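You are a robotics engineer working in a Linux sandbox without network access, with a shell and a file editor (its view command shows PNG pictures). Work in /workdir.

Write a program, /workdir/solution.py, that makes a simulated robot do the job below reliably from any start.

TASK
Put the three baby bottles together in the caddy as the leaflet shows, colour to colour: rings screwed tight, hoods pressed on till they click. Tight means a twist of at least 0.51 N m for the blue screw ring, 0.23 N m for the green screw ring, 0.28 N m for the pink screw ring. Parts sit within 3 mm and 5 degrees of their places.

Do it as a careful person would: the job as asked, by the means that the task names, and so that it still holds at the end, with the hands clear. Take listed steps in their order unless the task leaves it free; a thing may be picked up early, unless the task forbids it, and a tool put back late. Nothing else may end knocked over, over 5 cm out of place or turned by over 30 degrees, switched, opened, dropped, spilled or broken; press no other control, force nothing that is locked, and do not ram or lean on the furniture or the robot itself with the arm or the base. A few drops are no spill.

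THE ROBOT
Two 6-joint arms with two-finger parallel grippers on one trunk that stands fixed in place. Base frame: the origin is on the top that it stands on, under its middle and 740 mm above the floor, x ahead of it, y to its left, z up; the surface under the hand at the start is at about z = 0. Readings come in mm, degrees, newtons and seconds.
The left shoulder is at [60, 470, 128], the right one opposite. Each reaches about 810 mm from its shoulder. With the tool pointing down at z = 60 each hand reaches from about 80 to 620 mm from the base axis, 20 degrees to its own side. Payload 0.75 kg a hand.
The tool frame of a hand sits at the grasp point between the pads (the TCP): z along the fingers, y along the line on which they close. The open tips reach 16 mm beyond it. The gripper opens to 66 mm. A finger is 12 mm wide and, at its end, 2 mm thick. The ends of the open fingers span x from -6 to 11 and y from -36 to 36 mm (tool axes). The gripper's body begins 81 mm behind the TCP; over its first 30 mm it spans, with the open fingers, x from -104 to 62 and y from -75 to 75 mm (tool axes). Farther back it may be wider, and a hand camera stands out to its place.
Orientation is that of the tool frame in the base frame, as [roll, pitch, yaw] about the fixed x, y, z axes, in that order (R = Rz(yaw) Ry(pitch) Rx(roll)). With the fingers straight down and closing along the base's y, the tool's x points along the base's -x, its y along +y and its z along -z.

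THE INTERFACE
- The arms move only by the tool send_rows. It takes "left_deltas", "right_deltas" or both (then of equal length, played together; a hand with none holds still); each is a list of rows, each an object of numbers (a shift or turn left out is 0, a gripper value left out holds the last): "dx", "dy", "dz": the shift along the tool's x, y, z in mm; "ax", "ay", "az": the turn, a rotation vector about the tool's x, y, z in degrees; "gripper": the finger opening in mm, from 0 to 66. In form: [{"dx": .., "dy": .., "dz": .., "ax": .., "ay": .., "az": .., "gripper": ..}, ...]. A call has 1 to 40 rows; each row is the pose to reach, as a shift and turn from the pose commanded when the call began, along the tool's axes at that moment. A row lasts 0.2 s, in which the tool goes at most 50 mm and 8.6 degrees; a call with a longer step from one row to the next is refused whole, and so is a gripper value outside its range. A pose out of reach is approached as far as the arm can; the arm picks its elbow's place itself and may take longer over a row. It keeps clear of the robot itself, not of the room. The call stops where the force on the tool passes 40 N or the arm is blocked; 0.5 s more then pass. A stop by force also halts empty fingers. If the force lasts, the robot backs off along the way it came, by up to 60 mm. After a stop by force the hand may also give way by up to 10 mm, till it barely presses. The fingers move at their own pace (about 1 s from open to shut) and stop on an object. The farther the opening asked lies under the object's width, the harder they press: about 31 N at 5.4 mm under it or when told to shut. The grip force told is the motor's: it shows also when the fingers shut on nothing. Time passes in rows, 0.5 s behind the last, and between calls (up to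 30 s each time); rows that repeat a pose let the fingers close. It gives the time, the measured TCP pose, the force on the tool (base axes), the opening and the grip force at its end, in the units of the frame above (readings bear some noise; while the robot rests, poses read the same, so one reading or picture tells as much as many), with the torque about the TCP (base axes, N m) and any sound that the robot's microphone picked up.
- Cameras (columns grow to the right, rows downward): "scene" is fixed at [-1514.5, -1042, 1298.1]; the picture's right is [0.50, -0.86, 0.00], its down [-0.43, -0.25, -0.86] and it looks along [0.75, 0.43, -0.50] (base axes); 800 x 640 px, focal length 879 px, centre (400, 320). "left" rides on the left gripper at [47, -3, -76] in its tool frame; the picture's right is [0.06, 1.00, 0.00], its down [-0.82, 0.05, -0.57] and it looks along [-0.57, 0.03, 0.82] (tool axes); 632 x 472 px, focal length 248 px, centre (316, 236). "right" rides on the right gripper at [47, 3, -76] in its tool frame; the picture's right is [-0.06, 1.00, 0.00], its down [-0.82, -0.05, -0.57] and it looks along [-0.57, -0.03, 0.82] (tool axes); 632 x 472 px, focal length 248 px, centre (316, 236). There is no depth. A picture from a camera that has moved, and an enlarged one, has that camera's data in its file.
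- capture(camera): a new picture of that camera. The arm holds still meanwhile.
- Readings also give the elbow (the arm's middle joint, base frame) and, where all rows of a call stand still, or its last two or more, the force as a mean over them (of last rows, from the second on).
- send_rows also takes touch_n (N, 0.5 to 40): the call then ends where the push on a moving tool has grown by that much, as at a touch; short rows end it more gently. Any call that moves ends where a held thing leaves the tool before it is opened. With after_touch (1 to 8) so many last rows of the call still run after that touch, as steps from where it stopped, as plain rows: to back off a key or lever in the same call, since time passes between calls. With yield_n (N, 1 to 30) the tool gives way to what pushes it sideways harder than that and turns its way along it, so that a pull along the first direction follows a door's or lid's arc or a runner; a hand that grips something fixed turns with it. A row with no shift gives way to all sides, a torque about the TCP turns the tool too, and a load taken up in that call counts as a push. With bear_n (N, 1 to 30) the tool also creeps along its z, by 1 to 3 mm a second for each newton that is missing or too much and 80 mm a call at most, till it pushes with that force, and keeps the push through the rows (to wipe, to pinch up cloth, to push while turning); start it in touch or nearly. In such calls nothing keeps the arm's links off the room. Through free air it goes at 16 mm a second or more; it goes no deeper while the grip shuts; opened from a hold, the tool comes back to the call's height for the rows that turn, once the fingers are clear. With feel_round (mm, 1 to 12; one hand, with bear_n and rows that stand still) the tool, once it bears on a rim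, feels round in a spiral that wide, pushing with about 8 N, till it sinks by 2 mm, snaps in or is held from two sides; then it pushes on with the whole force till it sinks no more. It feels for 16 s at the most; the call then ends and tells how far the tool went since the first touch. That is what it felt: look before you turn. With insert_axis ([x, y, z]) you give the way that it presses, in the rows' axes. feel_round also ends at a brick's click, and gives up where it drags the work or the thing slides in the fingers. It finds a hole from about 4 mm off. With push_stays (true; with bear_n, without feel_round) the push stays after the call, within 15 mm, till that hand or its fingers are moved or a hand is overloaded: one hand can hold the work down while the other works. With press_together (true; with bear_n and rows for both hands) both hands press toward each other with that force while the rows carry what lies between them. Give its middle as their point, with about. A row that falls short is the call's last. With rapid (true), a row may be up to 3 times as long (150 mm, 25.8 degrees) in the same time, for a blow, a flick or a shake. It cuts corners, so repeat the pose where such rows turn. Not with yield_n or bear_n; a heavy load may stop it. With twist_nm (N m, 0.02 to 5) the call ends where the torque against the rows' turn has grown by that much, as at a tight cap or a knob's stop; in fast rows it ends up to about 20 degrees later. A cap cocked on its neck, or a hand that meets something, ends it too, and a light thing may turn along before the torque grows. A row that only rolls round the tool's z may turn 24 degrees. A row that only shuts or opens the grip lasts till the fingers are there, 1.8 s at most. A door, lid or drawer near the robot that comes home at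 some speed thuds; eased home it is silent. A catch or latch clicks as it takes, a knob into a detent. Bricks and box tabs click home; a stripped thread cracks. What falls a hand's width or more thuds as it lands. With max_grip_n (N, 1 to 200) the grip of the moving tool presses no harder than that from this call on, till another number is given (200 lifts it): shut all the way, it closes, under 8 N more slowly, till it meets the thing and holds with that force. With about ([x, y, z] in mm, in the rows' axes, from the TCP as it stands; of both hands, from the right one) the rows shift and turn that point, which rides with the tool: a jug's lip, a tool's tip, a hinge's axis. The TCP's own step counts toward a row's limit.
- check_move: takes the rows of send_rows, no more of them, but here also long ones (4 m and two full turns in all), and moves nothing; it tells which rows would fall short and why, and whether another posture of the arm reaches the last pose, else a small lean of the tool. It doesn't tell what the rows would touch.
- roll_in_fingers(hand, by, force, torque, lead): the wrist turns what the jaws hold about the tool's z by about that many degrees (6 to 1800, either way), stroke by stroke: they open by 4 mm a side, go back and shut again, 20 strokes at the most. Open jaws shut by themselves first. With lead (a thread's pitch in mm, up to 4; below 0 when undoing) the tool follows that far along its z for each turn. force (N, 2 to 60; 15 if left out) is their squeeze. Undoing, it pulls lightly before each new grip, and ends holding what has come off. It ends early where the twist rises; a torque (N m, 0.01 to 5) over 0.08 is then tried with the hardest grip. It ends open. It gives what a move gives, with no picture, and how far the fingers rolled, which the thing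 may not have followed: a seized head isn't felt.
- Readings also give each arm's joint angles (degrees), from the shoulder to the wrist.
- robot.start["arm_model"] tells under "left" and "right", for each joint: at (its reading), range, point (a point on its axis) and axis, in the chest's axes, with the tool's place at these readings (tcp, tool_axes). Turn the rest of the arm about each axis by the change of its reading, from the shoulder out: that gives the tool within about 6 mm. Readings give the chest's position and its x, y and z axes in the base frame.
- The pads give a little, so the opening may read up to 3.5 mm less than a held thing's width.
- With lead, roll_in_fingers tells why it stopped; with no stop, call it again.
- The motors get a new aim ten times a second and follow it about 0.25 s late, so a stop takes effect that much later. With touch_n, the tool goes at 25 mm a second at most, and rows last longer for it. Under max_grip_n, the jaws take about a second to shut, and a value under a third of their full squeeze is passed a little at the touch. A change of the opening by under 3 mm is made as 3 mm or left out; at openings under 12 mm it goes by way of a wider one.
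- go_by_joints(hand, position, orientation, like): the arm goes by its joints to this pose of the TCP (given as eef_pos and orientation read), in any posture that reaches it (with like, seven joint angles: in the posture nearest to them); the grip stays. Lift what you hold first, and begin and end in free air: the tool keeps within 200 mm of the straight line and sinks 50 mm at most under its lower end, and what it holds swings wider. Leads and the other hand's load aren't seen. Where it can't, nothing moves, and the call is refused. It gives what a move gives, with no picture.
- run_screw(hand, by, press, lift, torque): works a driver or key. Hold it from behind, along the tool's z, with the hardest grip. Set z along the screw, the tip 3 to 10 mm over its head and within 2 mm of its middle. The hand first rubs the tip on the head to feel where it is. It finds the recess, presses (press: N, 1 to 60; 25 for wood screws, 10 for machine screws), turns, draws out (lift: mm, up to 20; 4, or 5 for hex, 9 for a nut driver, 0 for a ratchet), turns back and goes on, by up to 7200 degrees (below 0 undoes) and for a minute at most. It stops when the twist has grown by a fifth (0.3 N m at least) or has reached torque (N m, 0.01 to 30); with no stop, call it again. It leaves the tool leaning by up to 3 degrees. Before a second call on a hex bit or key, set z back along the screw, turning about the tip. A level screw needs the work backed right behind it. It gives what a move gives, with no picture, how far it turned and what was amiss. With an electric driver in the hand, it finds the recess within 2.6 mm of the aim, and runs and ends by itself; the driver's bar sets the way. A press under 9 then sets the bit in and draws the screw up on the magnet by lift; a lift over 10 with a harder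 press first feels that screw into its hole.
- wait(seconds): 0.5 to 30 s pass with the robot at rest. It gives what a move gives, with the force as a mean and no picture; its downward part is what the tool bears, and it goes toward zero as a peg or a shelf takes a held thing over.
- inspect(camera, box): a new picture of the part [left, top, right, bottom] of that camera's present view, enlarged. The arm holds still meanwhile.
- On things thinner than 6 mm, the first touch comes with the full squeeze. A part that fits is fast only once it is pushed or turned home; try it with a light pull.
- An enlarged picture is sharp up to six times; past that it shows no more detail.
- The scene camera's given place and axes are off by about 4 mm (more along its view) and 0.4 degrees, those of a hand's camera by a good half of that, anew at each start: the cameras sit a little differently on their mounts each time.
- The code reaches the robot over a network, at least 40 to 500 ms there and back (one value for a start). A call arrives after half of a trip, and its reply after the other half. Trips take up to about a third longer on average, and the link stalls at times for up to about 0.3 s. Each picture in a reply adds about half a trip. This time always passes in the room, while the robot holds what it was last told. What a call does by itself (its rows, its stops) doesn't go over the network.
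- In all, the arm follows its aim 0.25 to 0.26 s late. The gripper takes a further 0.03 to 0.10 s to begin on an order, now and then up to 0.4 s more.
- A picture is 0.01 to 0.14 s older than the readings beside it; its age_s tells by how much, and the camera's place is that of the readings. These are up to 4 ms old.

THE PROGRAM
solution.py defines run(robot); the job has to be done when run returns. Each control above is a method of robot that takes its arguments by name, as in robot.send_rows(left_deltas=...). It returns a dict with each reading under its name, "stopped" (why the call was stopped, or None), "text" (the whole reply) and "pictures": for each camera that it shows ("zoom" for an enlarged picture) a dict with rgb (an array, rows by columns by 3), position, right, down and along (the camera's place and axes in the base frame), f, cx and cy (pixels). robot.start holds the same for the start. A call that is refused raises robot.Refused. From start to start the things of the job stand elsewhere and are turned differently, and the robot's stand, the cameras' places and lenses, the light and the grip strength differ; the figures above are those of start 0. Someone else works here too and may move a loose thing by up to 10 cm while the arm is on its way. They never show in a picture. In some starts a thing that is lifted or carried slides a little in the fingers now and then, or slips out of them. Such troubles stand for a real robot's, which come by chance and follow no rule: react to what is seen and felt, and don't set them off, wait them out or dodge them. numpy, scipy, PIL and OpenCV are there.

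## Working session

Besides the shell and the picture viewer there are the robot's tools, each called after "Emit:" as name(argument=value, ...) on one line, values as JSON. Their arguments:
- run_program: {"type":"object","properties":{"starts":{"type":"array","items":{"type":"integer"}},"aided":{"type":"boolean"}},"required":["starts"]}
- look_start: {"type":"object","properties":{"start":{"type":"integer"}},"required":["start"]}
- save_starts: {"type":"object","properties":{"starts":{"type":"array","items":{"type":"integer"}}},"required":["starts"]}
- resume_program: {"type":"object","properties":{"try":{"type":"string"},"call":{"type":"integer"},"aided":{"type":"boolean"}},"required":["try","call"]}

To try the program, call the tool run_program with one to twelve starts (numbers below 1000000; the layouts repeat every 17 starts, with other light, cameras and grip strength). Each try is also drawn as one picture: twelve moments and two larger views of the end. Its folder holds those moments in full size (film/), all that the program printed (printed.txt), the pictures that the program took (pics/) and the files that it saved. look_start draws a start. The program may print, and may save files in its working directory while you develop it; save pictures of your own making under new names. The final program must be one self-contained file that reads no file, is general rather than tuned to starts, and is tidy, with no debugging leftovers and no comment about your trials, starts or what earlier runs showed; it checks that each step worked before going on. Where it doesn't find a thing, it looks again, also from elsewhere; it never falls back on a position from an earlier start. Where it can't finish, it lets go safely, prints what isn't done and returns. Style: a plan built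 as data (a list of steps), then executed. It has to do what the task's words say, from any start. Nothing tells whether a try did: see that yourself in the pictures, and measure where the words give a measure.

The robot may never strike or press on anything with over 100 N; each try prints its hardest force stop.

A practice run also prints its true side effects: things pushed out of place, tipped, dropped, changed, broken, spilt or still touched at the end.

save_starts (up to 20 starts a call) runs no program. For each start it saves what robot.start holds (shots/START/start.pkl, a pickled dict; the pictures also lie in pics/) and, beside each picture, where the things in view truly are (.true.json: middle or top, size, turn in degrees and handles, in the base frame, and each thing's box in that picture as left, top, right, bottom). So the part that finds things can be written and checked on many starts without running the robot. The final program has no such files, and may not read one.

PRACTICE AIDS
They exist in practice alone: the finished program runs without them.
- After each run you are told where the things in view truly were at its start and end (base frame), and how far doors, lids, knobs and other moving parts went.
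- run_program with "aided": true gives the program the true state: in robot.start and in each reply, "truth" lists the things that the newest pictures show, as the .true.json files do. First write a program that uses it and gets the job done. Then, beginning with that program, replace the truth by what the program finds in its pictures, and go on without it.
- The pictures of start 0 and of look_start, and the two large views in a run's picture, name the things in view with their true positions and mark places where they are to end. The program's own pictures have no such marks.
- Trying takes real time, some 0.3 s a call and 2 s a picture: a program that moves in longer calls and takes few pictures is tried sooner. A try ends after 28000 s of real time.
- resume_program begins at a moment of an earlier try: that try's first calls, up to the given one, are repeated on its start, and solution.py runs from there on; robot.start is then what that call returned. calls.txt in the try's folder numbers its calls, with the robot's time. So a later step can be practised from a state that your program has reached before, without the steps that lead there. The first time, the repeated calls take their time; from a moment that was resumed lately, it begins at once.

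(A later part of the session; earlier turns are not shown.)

View /workdir/pics/a.png

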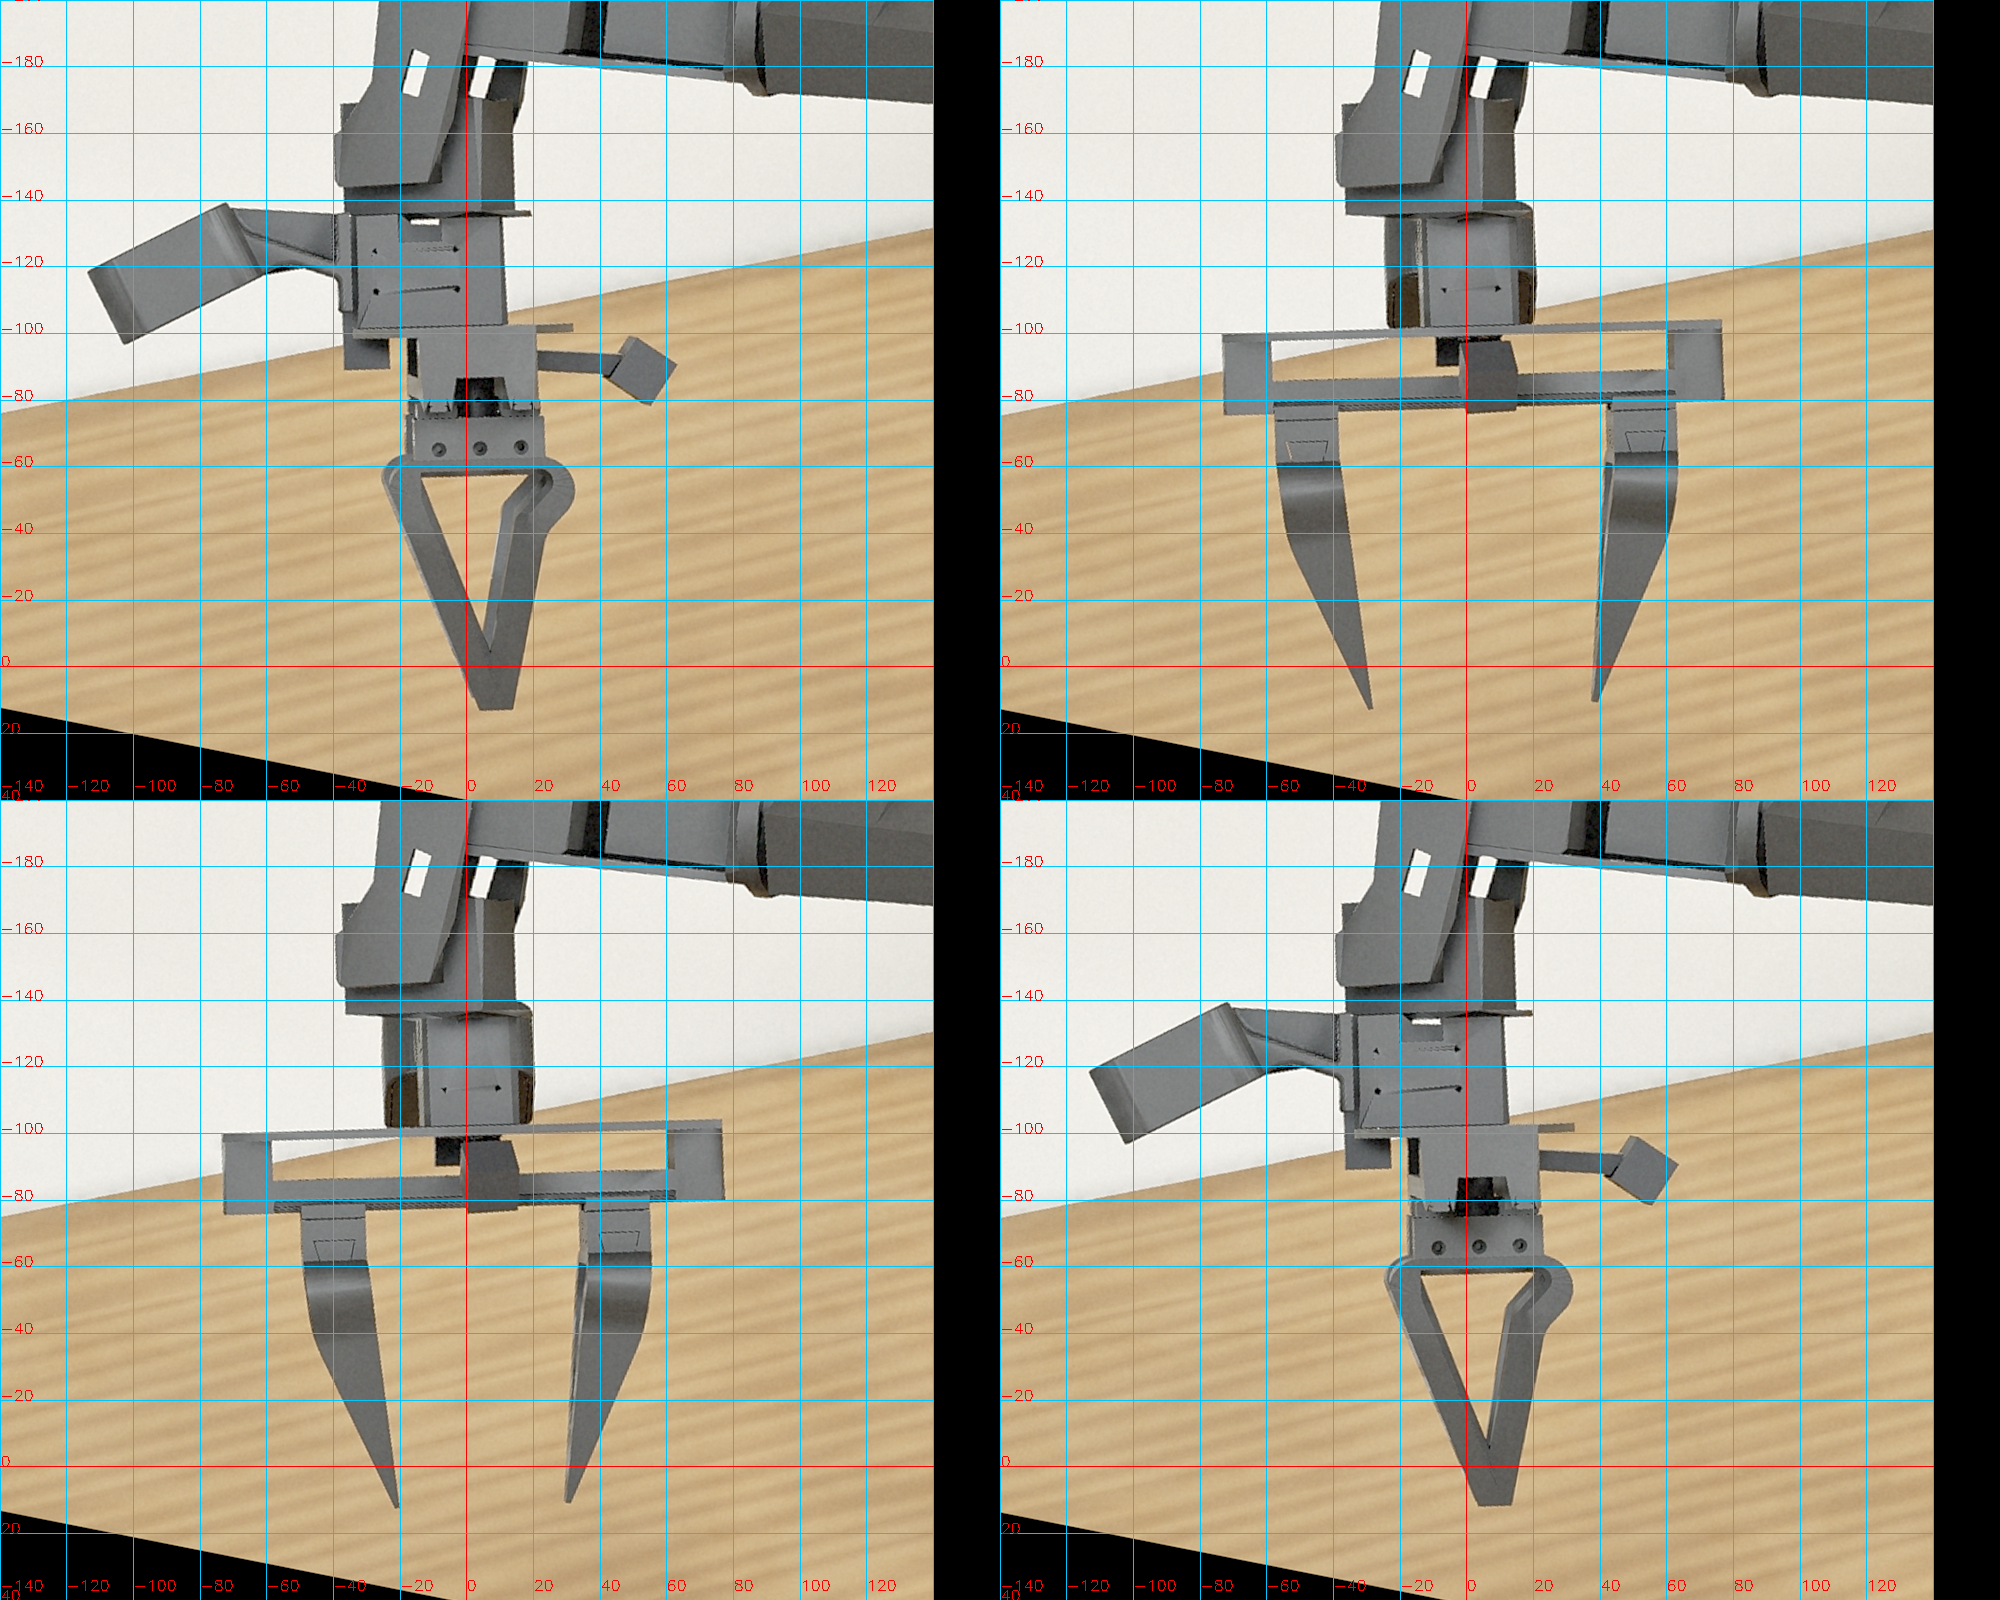

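```bash
cd /workdir; ls; ls dev runs; cat dev/base2.py
```

```text
dev
mont.py
pics
runs
shots
solution.py
start0
truth.py
dev:
a1.py
ba.py
base0.py
base1.py
base2.py
geo.py
kin.py
pnp.py
prof.py
truth_.py
vis0.py

runs:
002_start1
003_start14
004_start14
005_start2
006_start14
006_start2
007_start14
007_start3
008_start14
009_start2
010_start2
import numpy as np, pickle
from scipy.spatial.transform import Rotation as Rot
np.set_printoptions(precision=2,suppress=True,linewidth=170)
def rpy(o): return Rot.from_euler('xyz',o,degrees=True).as_matrix()
def rv(v): return Rot.from_rotvec(v,degrees=True).as_matrix()
def vr(R): return Rot.from_matrix(R).as_rotvec(degrees=True)
def ry(a): c,s=np.cos(np.radians(a)),np.sin(np.radians(a)); return np.array([[c,0,s],[0,1,0],[-s,0,c]])
def rz(a): c,s=np.cos(np.radians(a)),np.sin(np.radians(a)); return np.array([[c,-s,0],[s,c,0],[0,0,1]])
J6=[0,1,3,4,5,6]
class Kin:
    def __init__(s,h):
        s.sg=-1 if h=='left' else 1; s.S=np.array([60,-470.*s.sg,128]); s.E=np.array([59.6,0,300.]); s.L=199.8
        s.lo=np.array([-175,-104,2,-175,-105,-175.]); s.hi=np.array([175,70,178,175,126,175.])
    def chain(s,q):
        R1=rz(s.sg*q[0]); R2=R1@ry(q[1]); R3=R2@ry(q[2]); R4=R3@rz(s.sg*q[3]); R5=R4@ry(q[4]); R=R5@rz(s.sg*q[5])
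        e=s.S+R2@s.E; w=e+300*R3[:,2]
        return w+s.L*R[:,2],R,np.array([s.S,s.S,e,w,w,w]),np.array([s.sg*R1[:,2],R1[:,1],R1[:,1],s.sg*R3[:,2],R4[:,1],s.sg*R[:,2]])
    def fk(s,q): return s.chain(q)[:2]
    def ik(s,p,R,seed):
        w=p-s.L*R[:,2]-s.S; az=np.degrees(np.arctan2(w[1],w[0])); d=np.linalg.norm(w); a=np.linalg.norm(s.E)
        if d>a+300-.5: raise ValueError('reach')
        up=np.arctan2(np.hypot(*w[:2]),w[2])-np.arccos((a*a+d*d-9e4)/(2*a*d))
        q2=np.degrees(up-np.arctan2(s.E[0],s.E[2])); q3=np.degrees(up+np.pi-np.arccos((a*a+9e4-d*d)/(600*a)))-q2
        M=(rz(az)@ry(q2+q3)).T@R; out=[]
        for f in(1,-1):
            out.append(np.array([s.sg*az,q2,q3,s.sg*np.degrees(np.arctan2(f*M[1,2],f*M[0,2])),f*np.degrees(np.arccos(np.clip(M[2,2],-1,1))),s.sg*np.degrees(np.arctan2(f*M[2,1],-f*M[2,0]))]))
        return min(out,key=lambda q:abs(q-seed)[3:5].sum())
    def grav(s,q):
        p,R,P,A=s.chain(q); com=[(P[1]+P[2])/2,(P[2]+P[4])/2,P[4]*.5+p*.5]
        return np.array([sum(np.cross(c-P[i],[0,0,-9.81*mm/1000])@A[i] for c,mm,fi in zip(com,[1.2,1.2,.9],[1,2,5]) if i<=fi) for i in range(6)])
DOWN=np.diag([-1.,1,-1])
def down(yaw=0,tilt=0): return rv([0,0,yaw])@rv([0,tilt,0])@DOWN
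KEYS=['dx','dy','dz','ax','ay','az']
class Arm:
    def __init__(s,rig,h,off=None):
        s.g=rig; s.h=h; s.k=Kin(h); s.off=np.zeros(6) if off is None else np.array(off)
        s.fr=np.array([.15,.9,.5,.25,.25,.28]); s.bias=np.array([0,.3,.05,0,0,0])
        s.qc=s.q(); s.data=[]
    def q(s):
        S=s.g.last; return s.k.ik(np.array(S[s.h+'_eef_pos']),rpy(S[s.h+'_orientation']),np.array(S[s.h+'_joint angles'])[J6])
    def pose(s): return s.k.fk(s.q()+s.off)
    def rows(s,qs,grip=None):
        p0,R0=s.k.fk(s.qc); out=[]
        for q in qs:
            p,R=s.k.fk(q); row=dict(zip(KEYS,map(float,np.r_[R0.T@(p-p0),vr(R0.T@R)])))
            if grip is not None: row['gripper']=grip
            out.append(row)
        return out
    def send(s,qs,grip=None,**k):
        rows=s.rows(qs,grip); q0=s.q(); qc0=s.qc; s.qc=qs[-1]
        r=s.g.call('send_rows',**{s.h+'_deltas':rows},**k)
        s.g.log[-1].update(h=s.h,q0=q0,qc0=qc0,qs=qs,q=s.q())
        return r
    def grip(s,w,n=1,**k):
        r=s.send([s.qc]*n,w,**k); print(s.g.n,'grip',r[s.h+'_finger_gap'],r[s.h+'_grasp_force'],r['stopped'] or '',extra(r)); return r
    def line(s,p,R,step=30,rstep=6,hold=0,grip=None,say=True,**k):
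        q=s.q(); p0,R0=s.k.fk(q+s.off); p=np.array(p,float); a=vr(R0.T@R)
        n=int(max(1,np.ceil(np.linalg.norm(p-p0)/step),np.ceil(np.linalg.norm(a)/rstep)))
        qs=[]; sl=s.qc-q+s.bias
        for i in range(1,n+1):
            qn=s.k.ik(p0+(p-p0)*i/n,R0@rv(a*i/n),q+s.off)-s.off; d=qn-q
            w=np.clip(abs(d)/.04,0,1); sl=(1-w)*np.clip(sl,-s.fr,s.fr)*.7+w*np.sign(d)*s.fr
            q=qn; qs.append(q+sl-s.bias)
        r=s.send(qs+qs[-1:]*hold,grip,**k)
        pp,RR=s.pose()
        if say: print(s.g.n,s.h[0],p,'err',pp-p,vr(RR@R.T),'F',r[s.h+'_contact_force'],r[s.h+'_torque'],r['stopped'] or '',extra(r))
        return r
    def settle(s,p,R,tol=.7,ztol=2,n=5):
        for i in range(n):
            e=s.pose()[0]-p
            if np.hypot(*e[:2])<tol and abs(e[2])<ztol: break
            s.line(p,R,say=False)
        print(s.g.n,'settled',i,s.pose()[0]-p)
    def sync(s,p,R):
        q=s.k.ik(np.array(p,float),R,s.q()+s.off)-s.off; p,R=s.k.fk(q)
        r=s.g.call('go_by_joints',hand=s.h,position=p.tolist(),orientation=Rot.from_matrix(R).as_euler('xyz',degrees=True).tolist(),like=np.insert(q,2,0).tolist())
        s.qc=q; print(s.g.n,'sync',s.q()-q,r['time_s'],r['stopped'])
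def extra(r): return {k:v for k,v in r.items() if not k.startswith(('left_','right_','chest','head','left joints','right joints')) and k not in('text','truth','pictures','stopped','time_s','stops so far') and not k.startswith('stopped')} or ''
class Rig:
    def __init__(s,robot):
        s.r=robot; s.last=robot.start; s.log=[]; s.n=0; s.truth=robot.start.get('truth')
    def call(s,name,**k):
        r=getattr(s.r,name)(**k); s.n+=1
        if 'left_eef_pos' in r: s.last=r
        s.truth=r.get('truth',s.truth)
        s.log.append(dict(n=s.n,name=name,args=k,state={a:b for a,b in s.last.items() if a not in('pictures',)},reply={a:b for a,b in r.items() if a!='pictures'}))
        return r
    def save(s): pickle.dump(s.log,open('log.pkl','wb'))
    def find(s,name,near=None):
        T=[t for t in s.truth if all(w in t['name'] for w in name.split())]
        return min(T,key=lambda t:np.linalg.norm(np.array(t['centre'][:2])-(0 if near is None else np.array(near[:2]))))
    def show(s,name,near=None):
        t=s.find(name,near); print('     ',t['name'],t['centre'],'yaw',t['yaw'],'tilt',t['tilt'],t['foot_top_z']); return np.array(t['centre'])
def proj(c,P):
    d=np.asarray(P,float)-c['position']; z=d@c['along']
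    return np.stack([c['cx']+c['f']*(d@c['right'])/z,c['cy']+c['f']*(d@c['down'])/z],-1)
def box(c,P,r):
    u=proj(c,P); z=(np.asarray(P)-c['position'])@c['along']; s=c['f']*r/z
    H,W=c['rgb'].shape[:2]
    return [int(max(0,u[0]-s*1.25)),int(max(0,u[1]-s)),int(min(W,u[0]+s*1.25)),int(min(H,u[1]+s))]
```

```bash
cd /workdir; cat dev/vis0.py; cat truth.py; cat dev/truth_.py; cat mont.py; tail -n 70 solution.py
```

```text
import numpy as np, cv2, json, glob, pickle
from scipy.spatial.transform import Rotation as Rot
from scipy import ndimage
from kin import *
PROF={
 'bottle':[(0,0),(22.3,0),(25,2.8),(25,82),(17,93),(17.8,96),(17.8,102),(17.5,106),(0,106)],
 'teat':[(0,0),(13,0),(13,2.5),(17,2.5),(17,4.8),(12.4,4.8),(12.4,17.5),(10.8,20),(5.1,27.6),(5.1,35.6),(2.8,38),(0,39)],
 'ring':[(24.5,0),(24.5,3.8),(22.2,4.3),(22.2,15),(21.2,16),(13.4,16),(13.4,14),(18.5,14),(18.5,0),(24.5,0)],
 'hood':[(0,0),(25.6,0),(25.6,20),(17.6,48.6),(16.1,50.2),(0,50.2)],
 'cup':[(26,10),(30.5,10),(30.5,34),(28.3,34),(26,32),(26,10)],
}
class Cam:
    def __init__(s,d):
        s.p=np.array(d['position'],float); s.R=Rot.from_matrix(np.array([d['right'],d['down'],d['along']]).T).as_matrix()
        s.f=d['f']; s.c=np.array([d['cx'],d['cy']]); s.rgb=d['rgb']
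    def proj(s,P):
        d=(np.asarray(P,float)-s.p)@s.R
        return s.c+s.f*d[...,:2]/d[...,2:]
def load(f):
    d=json.load(open(f[:-4]+'.json')); d['rgb']=cv2.imread(f)[...,::-1].copy(); return d
def inside(prof,r,z):
    P=np.array(prof,float); ins=np.zeros(r.shape,bool)
    for (r0,z0),(r1,z1) in zip(P[:-1],P[1:]):
        if z0!=z1: ins^=((z>=min(z0,z1))&(z<max(z0,z1)))&(r<r0+(z-z0)*(r1-r0)/(z1-z0))
    return ins
def contour(prof,C,step=2.):
    """outline points and outward directions in the part's frame, seen from C"""
    P=np.array(prof,float); d=np.diff(P,axis=0); ln=np.hypot(*d.T); N=np.c_[d[:,1],-d[:,0]]/ln[:,None]
    rho=np.hypot(C[0],C[1]); phi=np.arctan2(C[1],C[0]); pts=[];out=[]
    k=N[:,0]*P[:-1,0]+N[:,1]*(P[:-1,1]-C[2])
    for i in range(len(d)):
        if abs(N[i,0]*rho)>abs(k[i]):
            t=(np.arange(max(1,round(ln[i]/step)))+.5)/max(1,round(ln[i]/step)); rz=P[i]+t[:,None]*d[i]
            for sg in(-1,1):
                a=phi+sg*np.arccos(k[i]/(N[i,0]*rho)); e=np.array([np.cos(a),np.sin(a)])
                pts.append(np.c_[rz[:,:1]*e,rz[:,1]]); out.append(np.tile(np.r_[N[i,0]*e,N[i,1]],(len(t),1)))
        j=i-1
        if P[i,0]>0 and d[j,0]*d[i,1]-d[j,1]*d[i,0]>0:
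            a=np.linspace(0,2*np.pi,int(2*np.pi*P[i,0]/step),endpoint=False)
            f0=N[j,0]*rho*np.cos(a-phi)>k[j]; f1=N[i,0]*rho*np.cos(a-phi)>k[i]
            a=a[f0!=f1]; e=np.c_[np.cos(a),np.sin(a)]
            p=np.c_[P[i,0]*e,np.full(len(a),P[i,1])]
            o=np.cross(np.c_[-e[:,1],e[:,0],0*a],p-C); o/=np.linalg.norm(o,axis=1,keepdims=True)
            m=N[i]+N[j]; o*=np.sign(np.sum(o*np.c_[m[0]*e,np.full(len(a),m[1])],1))[:,None]
            pts.append(p); out.append(o)
    pts=np.vstack(pts); out=np.vstack(out)
    q=pts+.4*out; v=q-C; v/=np.linalg.norm(v,axis=1,keepdims=True)
    L=np.hypot(2*P[:,0].max(),P[:,1].max()); X=q[:,None]+np.arange(-L,L,1.)[None,:,None]*v[:,None]
    ok=~inside(prof,np.hypot(X[...,0],X[...,1]),X[...,2]).any(1)
    return pts[ok],out[ok]
def chroma(rgb,wood=None):
    rgb=cv2.GaussianBlur(rgb.astype(np.float32),(0,0),.7)
    L=np.log(rgb+6)
    if wood is None:
        u=L[...,0]-L[...,1]; v=L[...,2]-L[...,1]
        m=(rgb[...,1]>45)&(u>0.05)&(u<.55)&(v<-0.3)
        wood=np.median(L[m],0)
    L=L-wood; u=L[...,0]-L[...,1]; v=L[...,2]-L[...,1]
    return -.51*u+.86*v,.86*u+.51*v,L.max(2),L[...,1]
def ramp(x,a,b): return np.clip((x-a)/(b-a),0,1)
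def classes(rgb):
    a,n,mx,g=chroma(rgb)
    lit=ramp(mx,-1.2,-.8)
    pink=ramp(n,.12,.28)*ramp(a,-.05,.1)
    blue=ramp(a,.55,.68)*ramp(n,.2,.1)*ramp(a+.8*n,.4,.5)
    green=ramp(n,-.12,-.28)*(1-blue)*ramp(a,-.05,.1)
    teat=ramp(a+.3*g,.12,.28)*ramp(abs(n),.2,.12)*ramp(a,.45,.35)*ramp(g,-.2,.1)
    return dict(pink=pink*lit,blue=blue*lit,green=green*lit,teat=teat,dark=1-lit)
def samp(im,xy):
    xy=(xy-.5).astype(np.float32)
    return cv2.remap(im,xy[...,0],xy[...,1],cv2.INTER_LINEAR,borderValue=np.nan if im.ndim==2 else (np.nan,)*3)
def kind(name):
    w=name.split(); return w[-1],(w[0] if w[-1]!='teat' else 'teat')
def parts(T,pitch=84):
    out=[]
    for t in T:
        k,c=kind(t['name']); p=np.array([*t['centre'][:2],0.])
        if k in PROF: out.append((k,c,p))
        if k=='caddy':
            e=np.array([np.cos(np.radians(t['yaw'])),np.sin(np.radians(t['yaw'])),0])
            out+=[('cup',c,p+e*pitch*i) for c,i in(('blue',-1),('green',0),('pink',1))]
    return out
def edges(cam,cl,img,k,c,p,w,fine,prof=None):
    prof=prof or PROF[k]
    P,O=contour(prof,cam.p-p); P=P+p
    ok=(P-cam.p)@cam.R[:,2]>20; P=P[ok];O=O[ok]
    if len(P)<5: return None
    u=cam.proj(P); n=cam.proj(P+.1*O)-u
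    # image normal: perpendicular to the projected tangent
    T=np.cross(O,P-cam.p); T/=np.linalg.norm(T,axis=1,keepdims=True); t=cam.proj(P+.1*T)-u; t/=np.linalg.norm(t,axis=1,keepdims=True)
    m=np.c_[-t[:,1],t[:,0]]; n=m*np.sign((m*n).sum(1))[:,None]
    s=np.arange(-w-3,w+3.01,.5); xy=u[:,None]+s[None,:,None]*n[:,None]
    a=samp(cl[c],xy); dk=samp(cl['dark'],xy)
    step=(a[:,0:-12]+a[:,2:-10]+a[:,4:-8]-a[:,8:-4]-a[:,10:-2]-a[:,12:])/3
    if fine:
        x=samp(img,xy); g=np.linalg.norm(x[:,7:-5]+x[:,8:-4]-x[:,5:-7]-x[:,4:-8],axis=2)
        sc=g*(step>.25)
    else: sc=step*(step>.4)*(1-.3*abs(s[6:-6])/w)
    sc=np.nan_to_num(sc); i=sc.argmax(1); r=np.arange(len(i)); ok=(sc[r,i]>0)&(i>0)&(i<sc.shape[1]-1)
    i=np.clip(i,1,sc.shape[1]-2); off=s[6:-6][i]
    if fine:
        g=np.nan_to_num(g);y0,y1,y2=g[r,i-1],g[r,i],g[r,i+1]; ok&=(y1>=y0)&(y1>=y2); off=off+.25*(y0-y2)/np.minimum(y0-2*y1+y2,-1e-6)
    return P[ok]-p,(u+off[:,None]*n)[ok],n[ok],ok.mean()
import json,glob,pickle
def things(s):
    out={}
    for c in ['scene','left','right']:
        for t in json.load(open(f'shots/{s}/pics/000_{c}.true.json'))['things']:
            out[(t['name'],tuple(t['centre']))]=t
    return list(out.values())
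if __name__=='__main__':
  for s in range(17):
    T=things(s)
    st=pickle.load(open(f'shots/{s}/start.pkl','rb'))
    print('==',s,len(T),'L',st['left_eef_pos'],'R',st['right_eef_pos'],'cam',st['pictures']['scene']['position'],st['pictures']['scene']['f'],st['pictures']['left']['f'],st['pictures']['right']['f'])
    print('  ', '; '.join(f"{t['name'].replace('baby ','').replace('screw ','').replace('bottle hood','hood').replace('bottle teat','teat')} {int(t['centre'][0])},{int(t['centre'][1])}"+(f" yaw {t['yaw']} {t['size']}" if 'caddy' in t['name'] or 'leaf' in t['name'] else '')+(f" TILT{t['tilt']}" if t['tilt'] else '') for t in sorted(T,key=lambda t:t['name'].split()[-1])))
    print('  ',set((t['name'].split()[-1],tuple(t['size']),t['foot_top_z'][0]) for t in T if 'caddy' not in t['name'] and 'leaf' not in t['name']))
import json,glob,pickle
def things(s):
    out={}
    for c in ['scene','left','right']:
        for t in json.load(open(f'/workdir/shots/{s}/pics/000_{c}.true.json'))['things']:
            out[(t['name'],tuple(t['centre']))]=t
    return list(out.values())
if __name__=='__main__':
  for s in range(17):
    T=things(s)
    st=pickle.load(open(f'/workdir/shots/{s}/start.pkl','rb'))
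    print('==',s,len(T),'L',st['left_eef_pos'],'R',st['right_eef_pos'],'cam',st['pictures']['scene']['position'],st['pictures']['scene']['f'],st['pictures']['left']['f'],st['pictures']['right']['f'])
    print('  ', '; '.join(f"{t['name'].replace('baby ','').replace('screw ','').replace('bottle hood','hood').replace('bottle teat','teat')} {int(t['centre'][0])},{int(t['centre'][1])}"+(f" yaw {t['yaw']} {t['size']}" if 'caddy' in t['name'] or 'leaf' in t['name'] else '')+(f" TILT{t['tilt']}" if t['tilt'] else '') for t in sorted(T,key=lambda t:t['name'].split()[-1])))
    print('  ',set((t['name'].split()[-1],tuple(t['size']),t['foot_top_z'][0]) for t in T if 'caddy' not in t['name'] and 'leaf' not in t['name']))
import cv2,numpy as np,sys
def mont(fs,cols=2,w=800,out='/workdir/pics/a.png'):
    ims=[]
    for f in fs:
        im=cv2.imread(f) if isinstance(f,str) else f
        h=int(w*.8); s=min(w/im.shape[1],h/im.shape[0])
        im=cv2.resize(im,None,fx=s,fy=s,interpolation=cv2.INTER_AREA if s<1 else cv2.INTER_CUBIC)
        c=np.zeros((h,w,3),np.uint8); c[:im.shape[0],:im.shape[1]]=im[:h,:w]
        if isinstance(f,str): cv2.putText(c,f.split('/')[-1][:-4],(4,16),0,.5,(255,255,0),1)
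        ims.append(c)
    while len(ims)%cols: ims.append(np.zeros_like(ims[0]))
    cv2.imwrite(out,np.vstack([np.hstack(ims[i:i+cols]) for i in range(0,len(ims),cols)]))
if __name__=='__main__':
    mont(sys.argv[4:],int(sys.argv[2]),int(sys.argv[3]),'/workdir/pics/'+sys.argv[1]+'.png')
            p,R=s.k.fk(q); row=dict(zip(KEYS,map(float,np.r_[R0.T@(p-p0),vr(R0.T@R)])))
            if grip is not None: row['gripper']=grip
            out.append(row)
        return out
    def send(s,qs,grip=None,**k):
        rows=s.rows(qs,grip); q0=s.q(); qc0=s.qc; s.qc=qs[-1]
        r=s.g.call('send_rows',**{s.h+'_deltas':rows},**k)
        s.g.log[-1].update(h=s.h,q0=q0,qc0=qc0,qs=qs,q=s.q())
        return r
    def grip(s,w,n=1,**k):
        r=s.send([s.qc]*n,w,**k); print(s.g.n,'grip',r[s.h+'_finger_gap'],r[s.h+'_grasp_force'],r['stopped'] or '',extra(r)); return r
    def line(s,p,R,step=30,rstep=6,hold=0,grip=None,say=True,**k):
        q=s.q(); p0,R0=s.k.fk(q+s.off); p=np.array(p,float); a=vr(R0.T@R)
        n=int(max(1,np.ceil(np.linalg.norm(p-p0)/step),np.ceil(np.linalg.norm(a)/rstep)))
        qs=[]; sl=s.qc-q+s.bias
        for i in range(1,n+1):
            qn=s.k.ik(p0+(p-p0)*i/n,R0@rv(a*i/n),q+s.off)-s.off; d=qn-q
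            w=np.clip(abs(d)/.04,0,1); sl=(1-w)*np.clip(sl,-s.fr,s.fr)*.7+w*np.sign(d)*s.fr
            q=qn; qs.append(q+sl-s.bias)
        r=s.send(qs+qs[-1:]*hold,grip,**k)
        pp,RR=s.pose()
        if say: print(s.g.n,s.h[0],p,'err',pp-p,vr(RR@R.T),'F',r[s.h+'_contact_force'],r[s.h+'_torque'],r['stopped'] or '',extra(r))
        return r
    def settle(s,p,R,tol=.7,ztol=2,n=5):
        for i in range(n):
            e=s.pose()[0]-p
            if np.hypot(*e[:2])<tol and abs(e[2])<ztol: break
            s.line(p,R,say=False)
        print(s.g.n,'settled',i,s.pose()[0]-p)
    def sync(s,p,R):
        q=s.k.ik(np.array(p,float),R,s.q()+s.off)-s.off; p,R=s.k.fk(q)
        r=s.g.call('go_by_joints',hand=s.h,position=p.tolist(),orientation=Rot.from_matrix(R).as_euler('xyz',degrees=True).tolist(),like=np.insert(q,2,0).tolist())
        s.qc=q; print(s.g.n,'sync',s.q()-q,r['time_s'],r['stopped'])
def extra(r): return {k:v for k,v in r.items() if not k.startswith(('left_','right_','chest','head','left joints','right joints')) and k not in('text','truth','pictures','stopped','time_s','stops so far') and not k.startswith('stopped')} or ''
class Rig:
    def __init__(s,robot):
        s.r=robot; s.last=robot.start; s.log=[]; s.n=0; s.truth=robot.start.get('truth')
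    def call(s,name,**k):
        r=getattr(s.r,name)(**k); s.n+=1
        if 'left_eef_pos' in r: s.last=r
        s.truth=r.get('truth',s.truth)
        s.log.append(dict(n=s.n,name=name,args=k,state={a:b for a,b in s.last.items() if a not in('pictures',)},reply={a:b for a,b in r.items() if a!='pictures'}))
        return r
    def save(s): pickle.dump(s.log,open('log.pkl','wb'))
    def find(s,name,near=None):
        T=[t for t in s.truth if all(w in t['name'] for w in name.split())]
        return min(T,key=lambda t:np.linalg.norm(np.array(t['centre'][:2])-(0 if near is None else np.array(near[:2]))))
    def show(s,name,near=None):
        t=s.find(name,near); print('     ',t['name'],t['centre'],'yaw',t['yaw'],'tilt',t['tilt'],t['foot_top_z']); return np.array(t['centre'])
def proj(c,P):
    d=np.asarray(P,float)-c['position']; z=d@c['along']
    return np.stack([c['cx']+c['f']*(d@c['right'])/z,c['cy']+c['f']*(d@c['down'])/z],-1)
def box(c,P,r):
    u=proj(c,P); z=(np.asarray(P)-c['position'])@c['along']; s=c['f']*r/z
    H,W=c['rgb'].shape[:2]
    return [int(max(0,u[0]-s*1.25)),int(max(0,u[1]-s)),int(min(W,u[0]+s*1.25)),int(min(H,u[1]+s))]
def run(robot):
  g=Rig(robot)
  try:
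    L=Arm(g,'left'); A=Arm(g,'right'); c=robot.start['pictures']['scene']
    L.sync([300,400,280],down()); A.line([330,-500,250],down(0)); A.line([230,-760,250],down(-20))
    for h,arm,P in (('right',A,np.array([230,-760,230.])),):
      for k,(ax,gr) in enumerate([('y',66),('x',66),('x',50),('-x',25)]):
        v=P+[0,0,70]-c['position']; v/=np.linalg.norm(v)
        z=np.array([0,0,-1.]); z-=v*(v@z); z/=np.linalg.norm(z)
        R=np.c_[np.cross(v,z),v,z] if ax=='y' else np.c_[-v,np.cross(z,-v),z]
        if ax=='-x': R=np.c_[np.cross(v,z),v,z]
        arm.line(P,R); arm.grip(gr)
        g.call('inspect',camera='scene',box=box(c,P-R[:,2]*90,135))
  finally: g.save()
```

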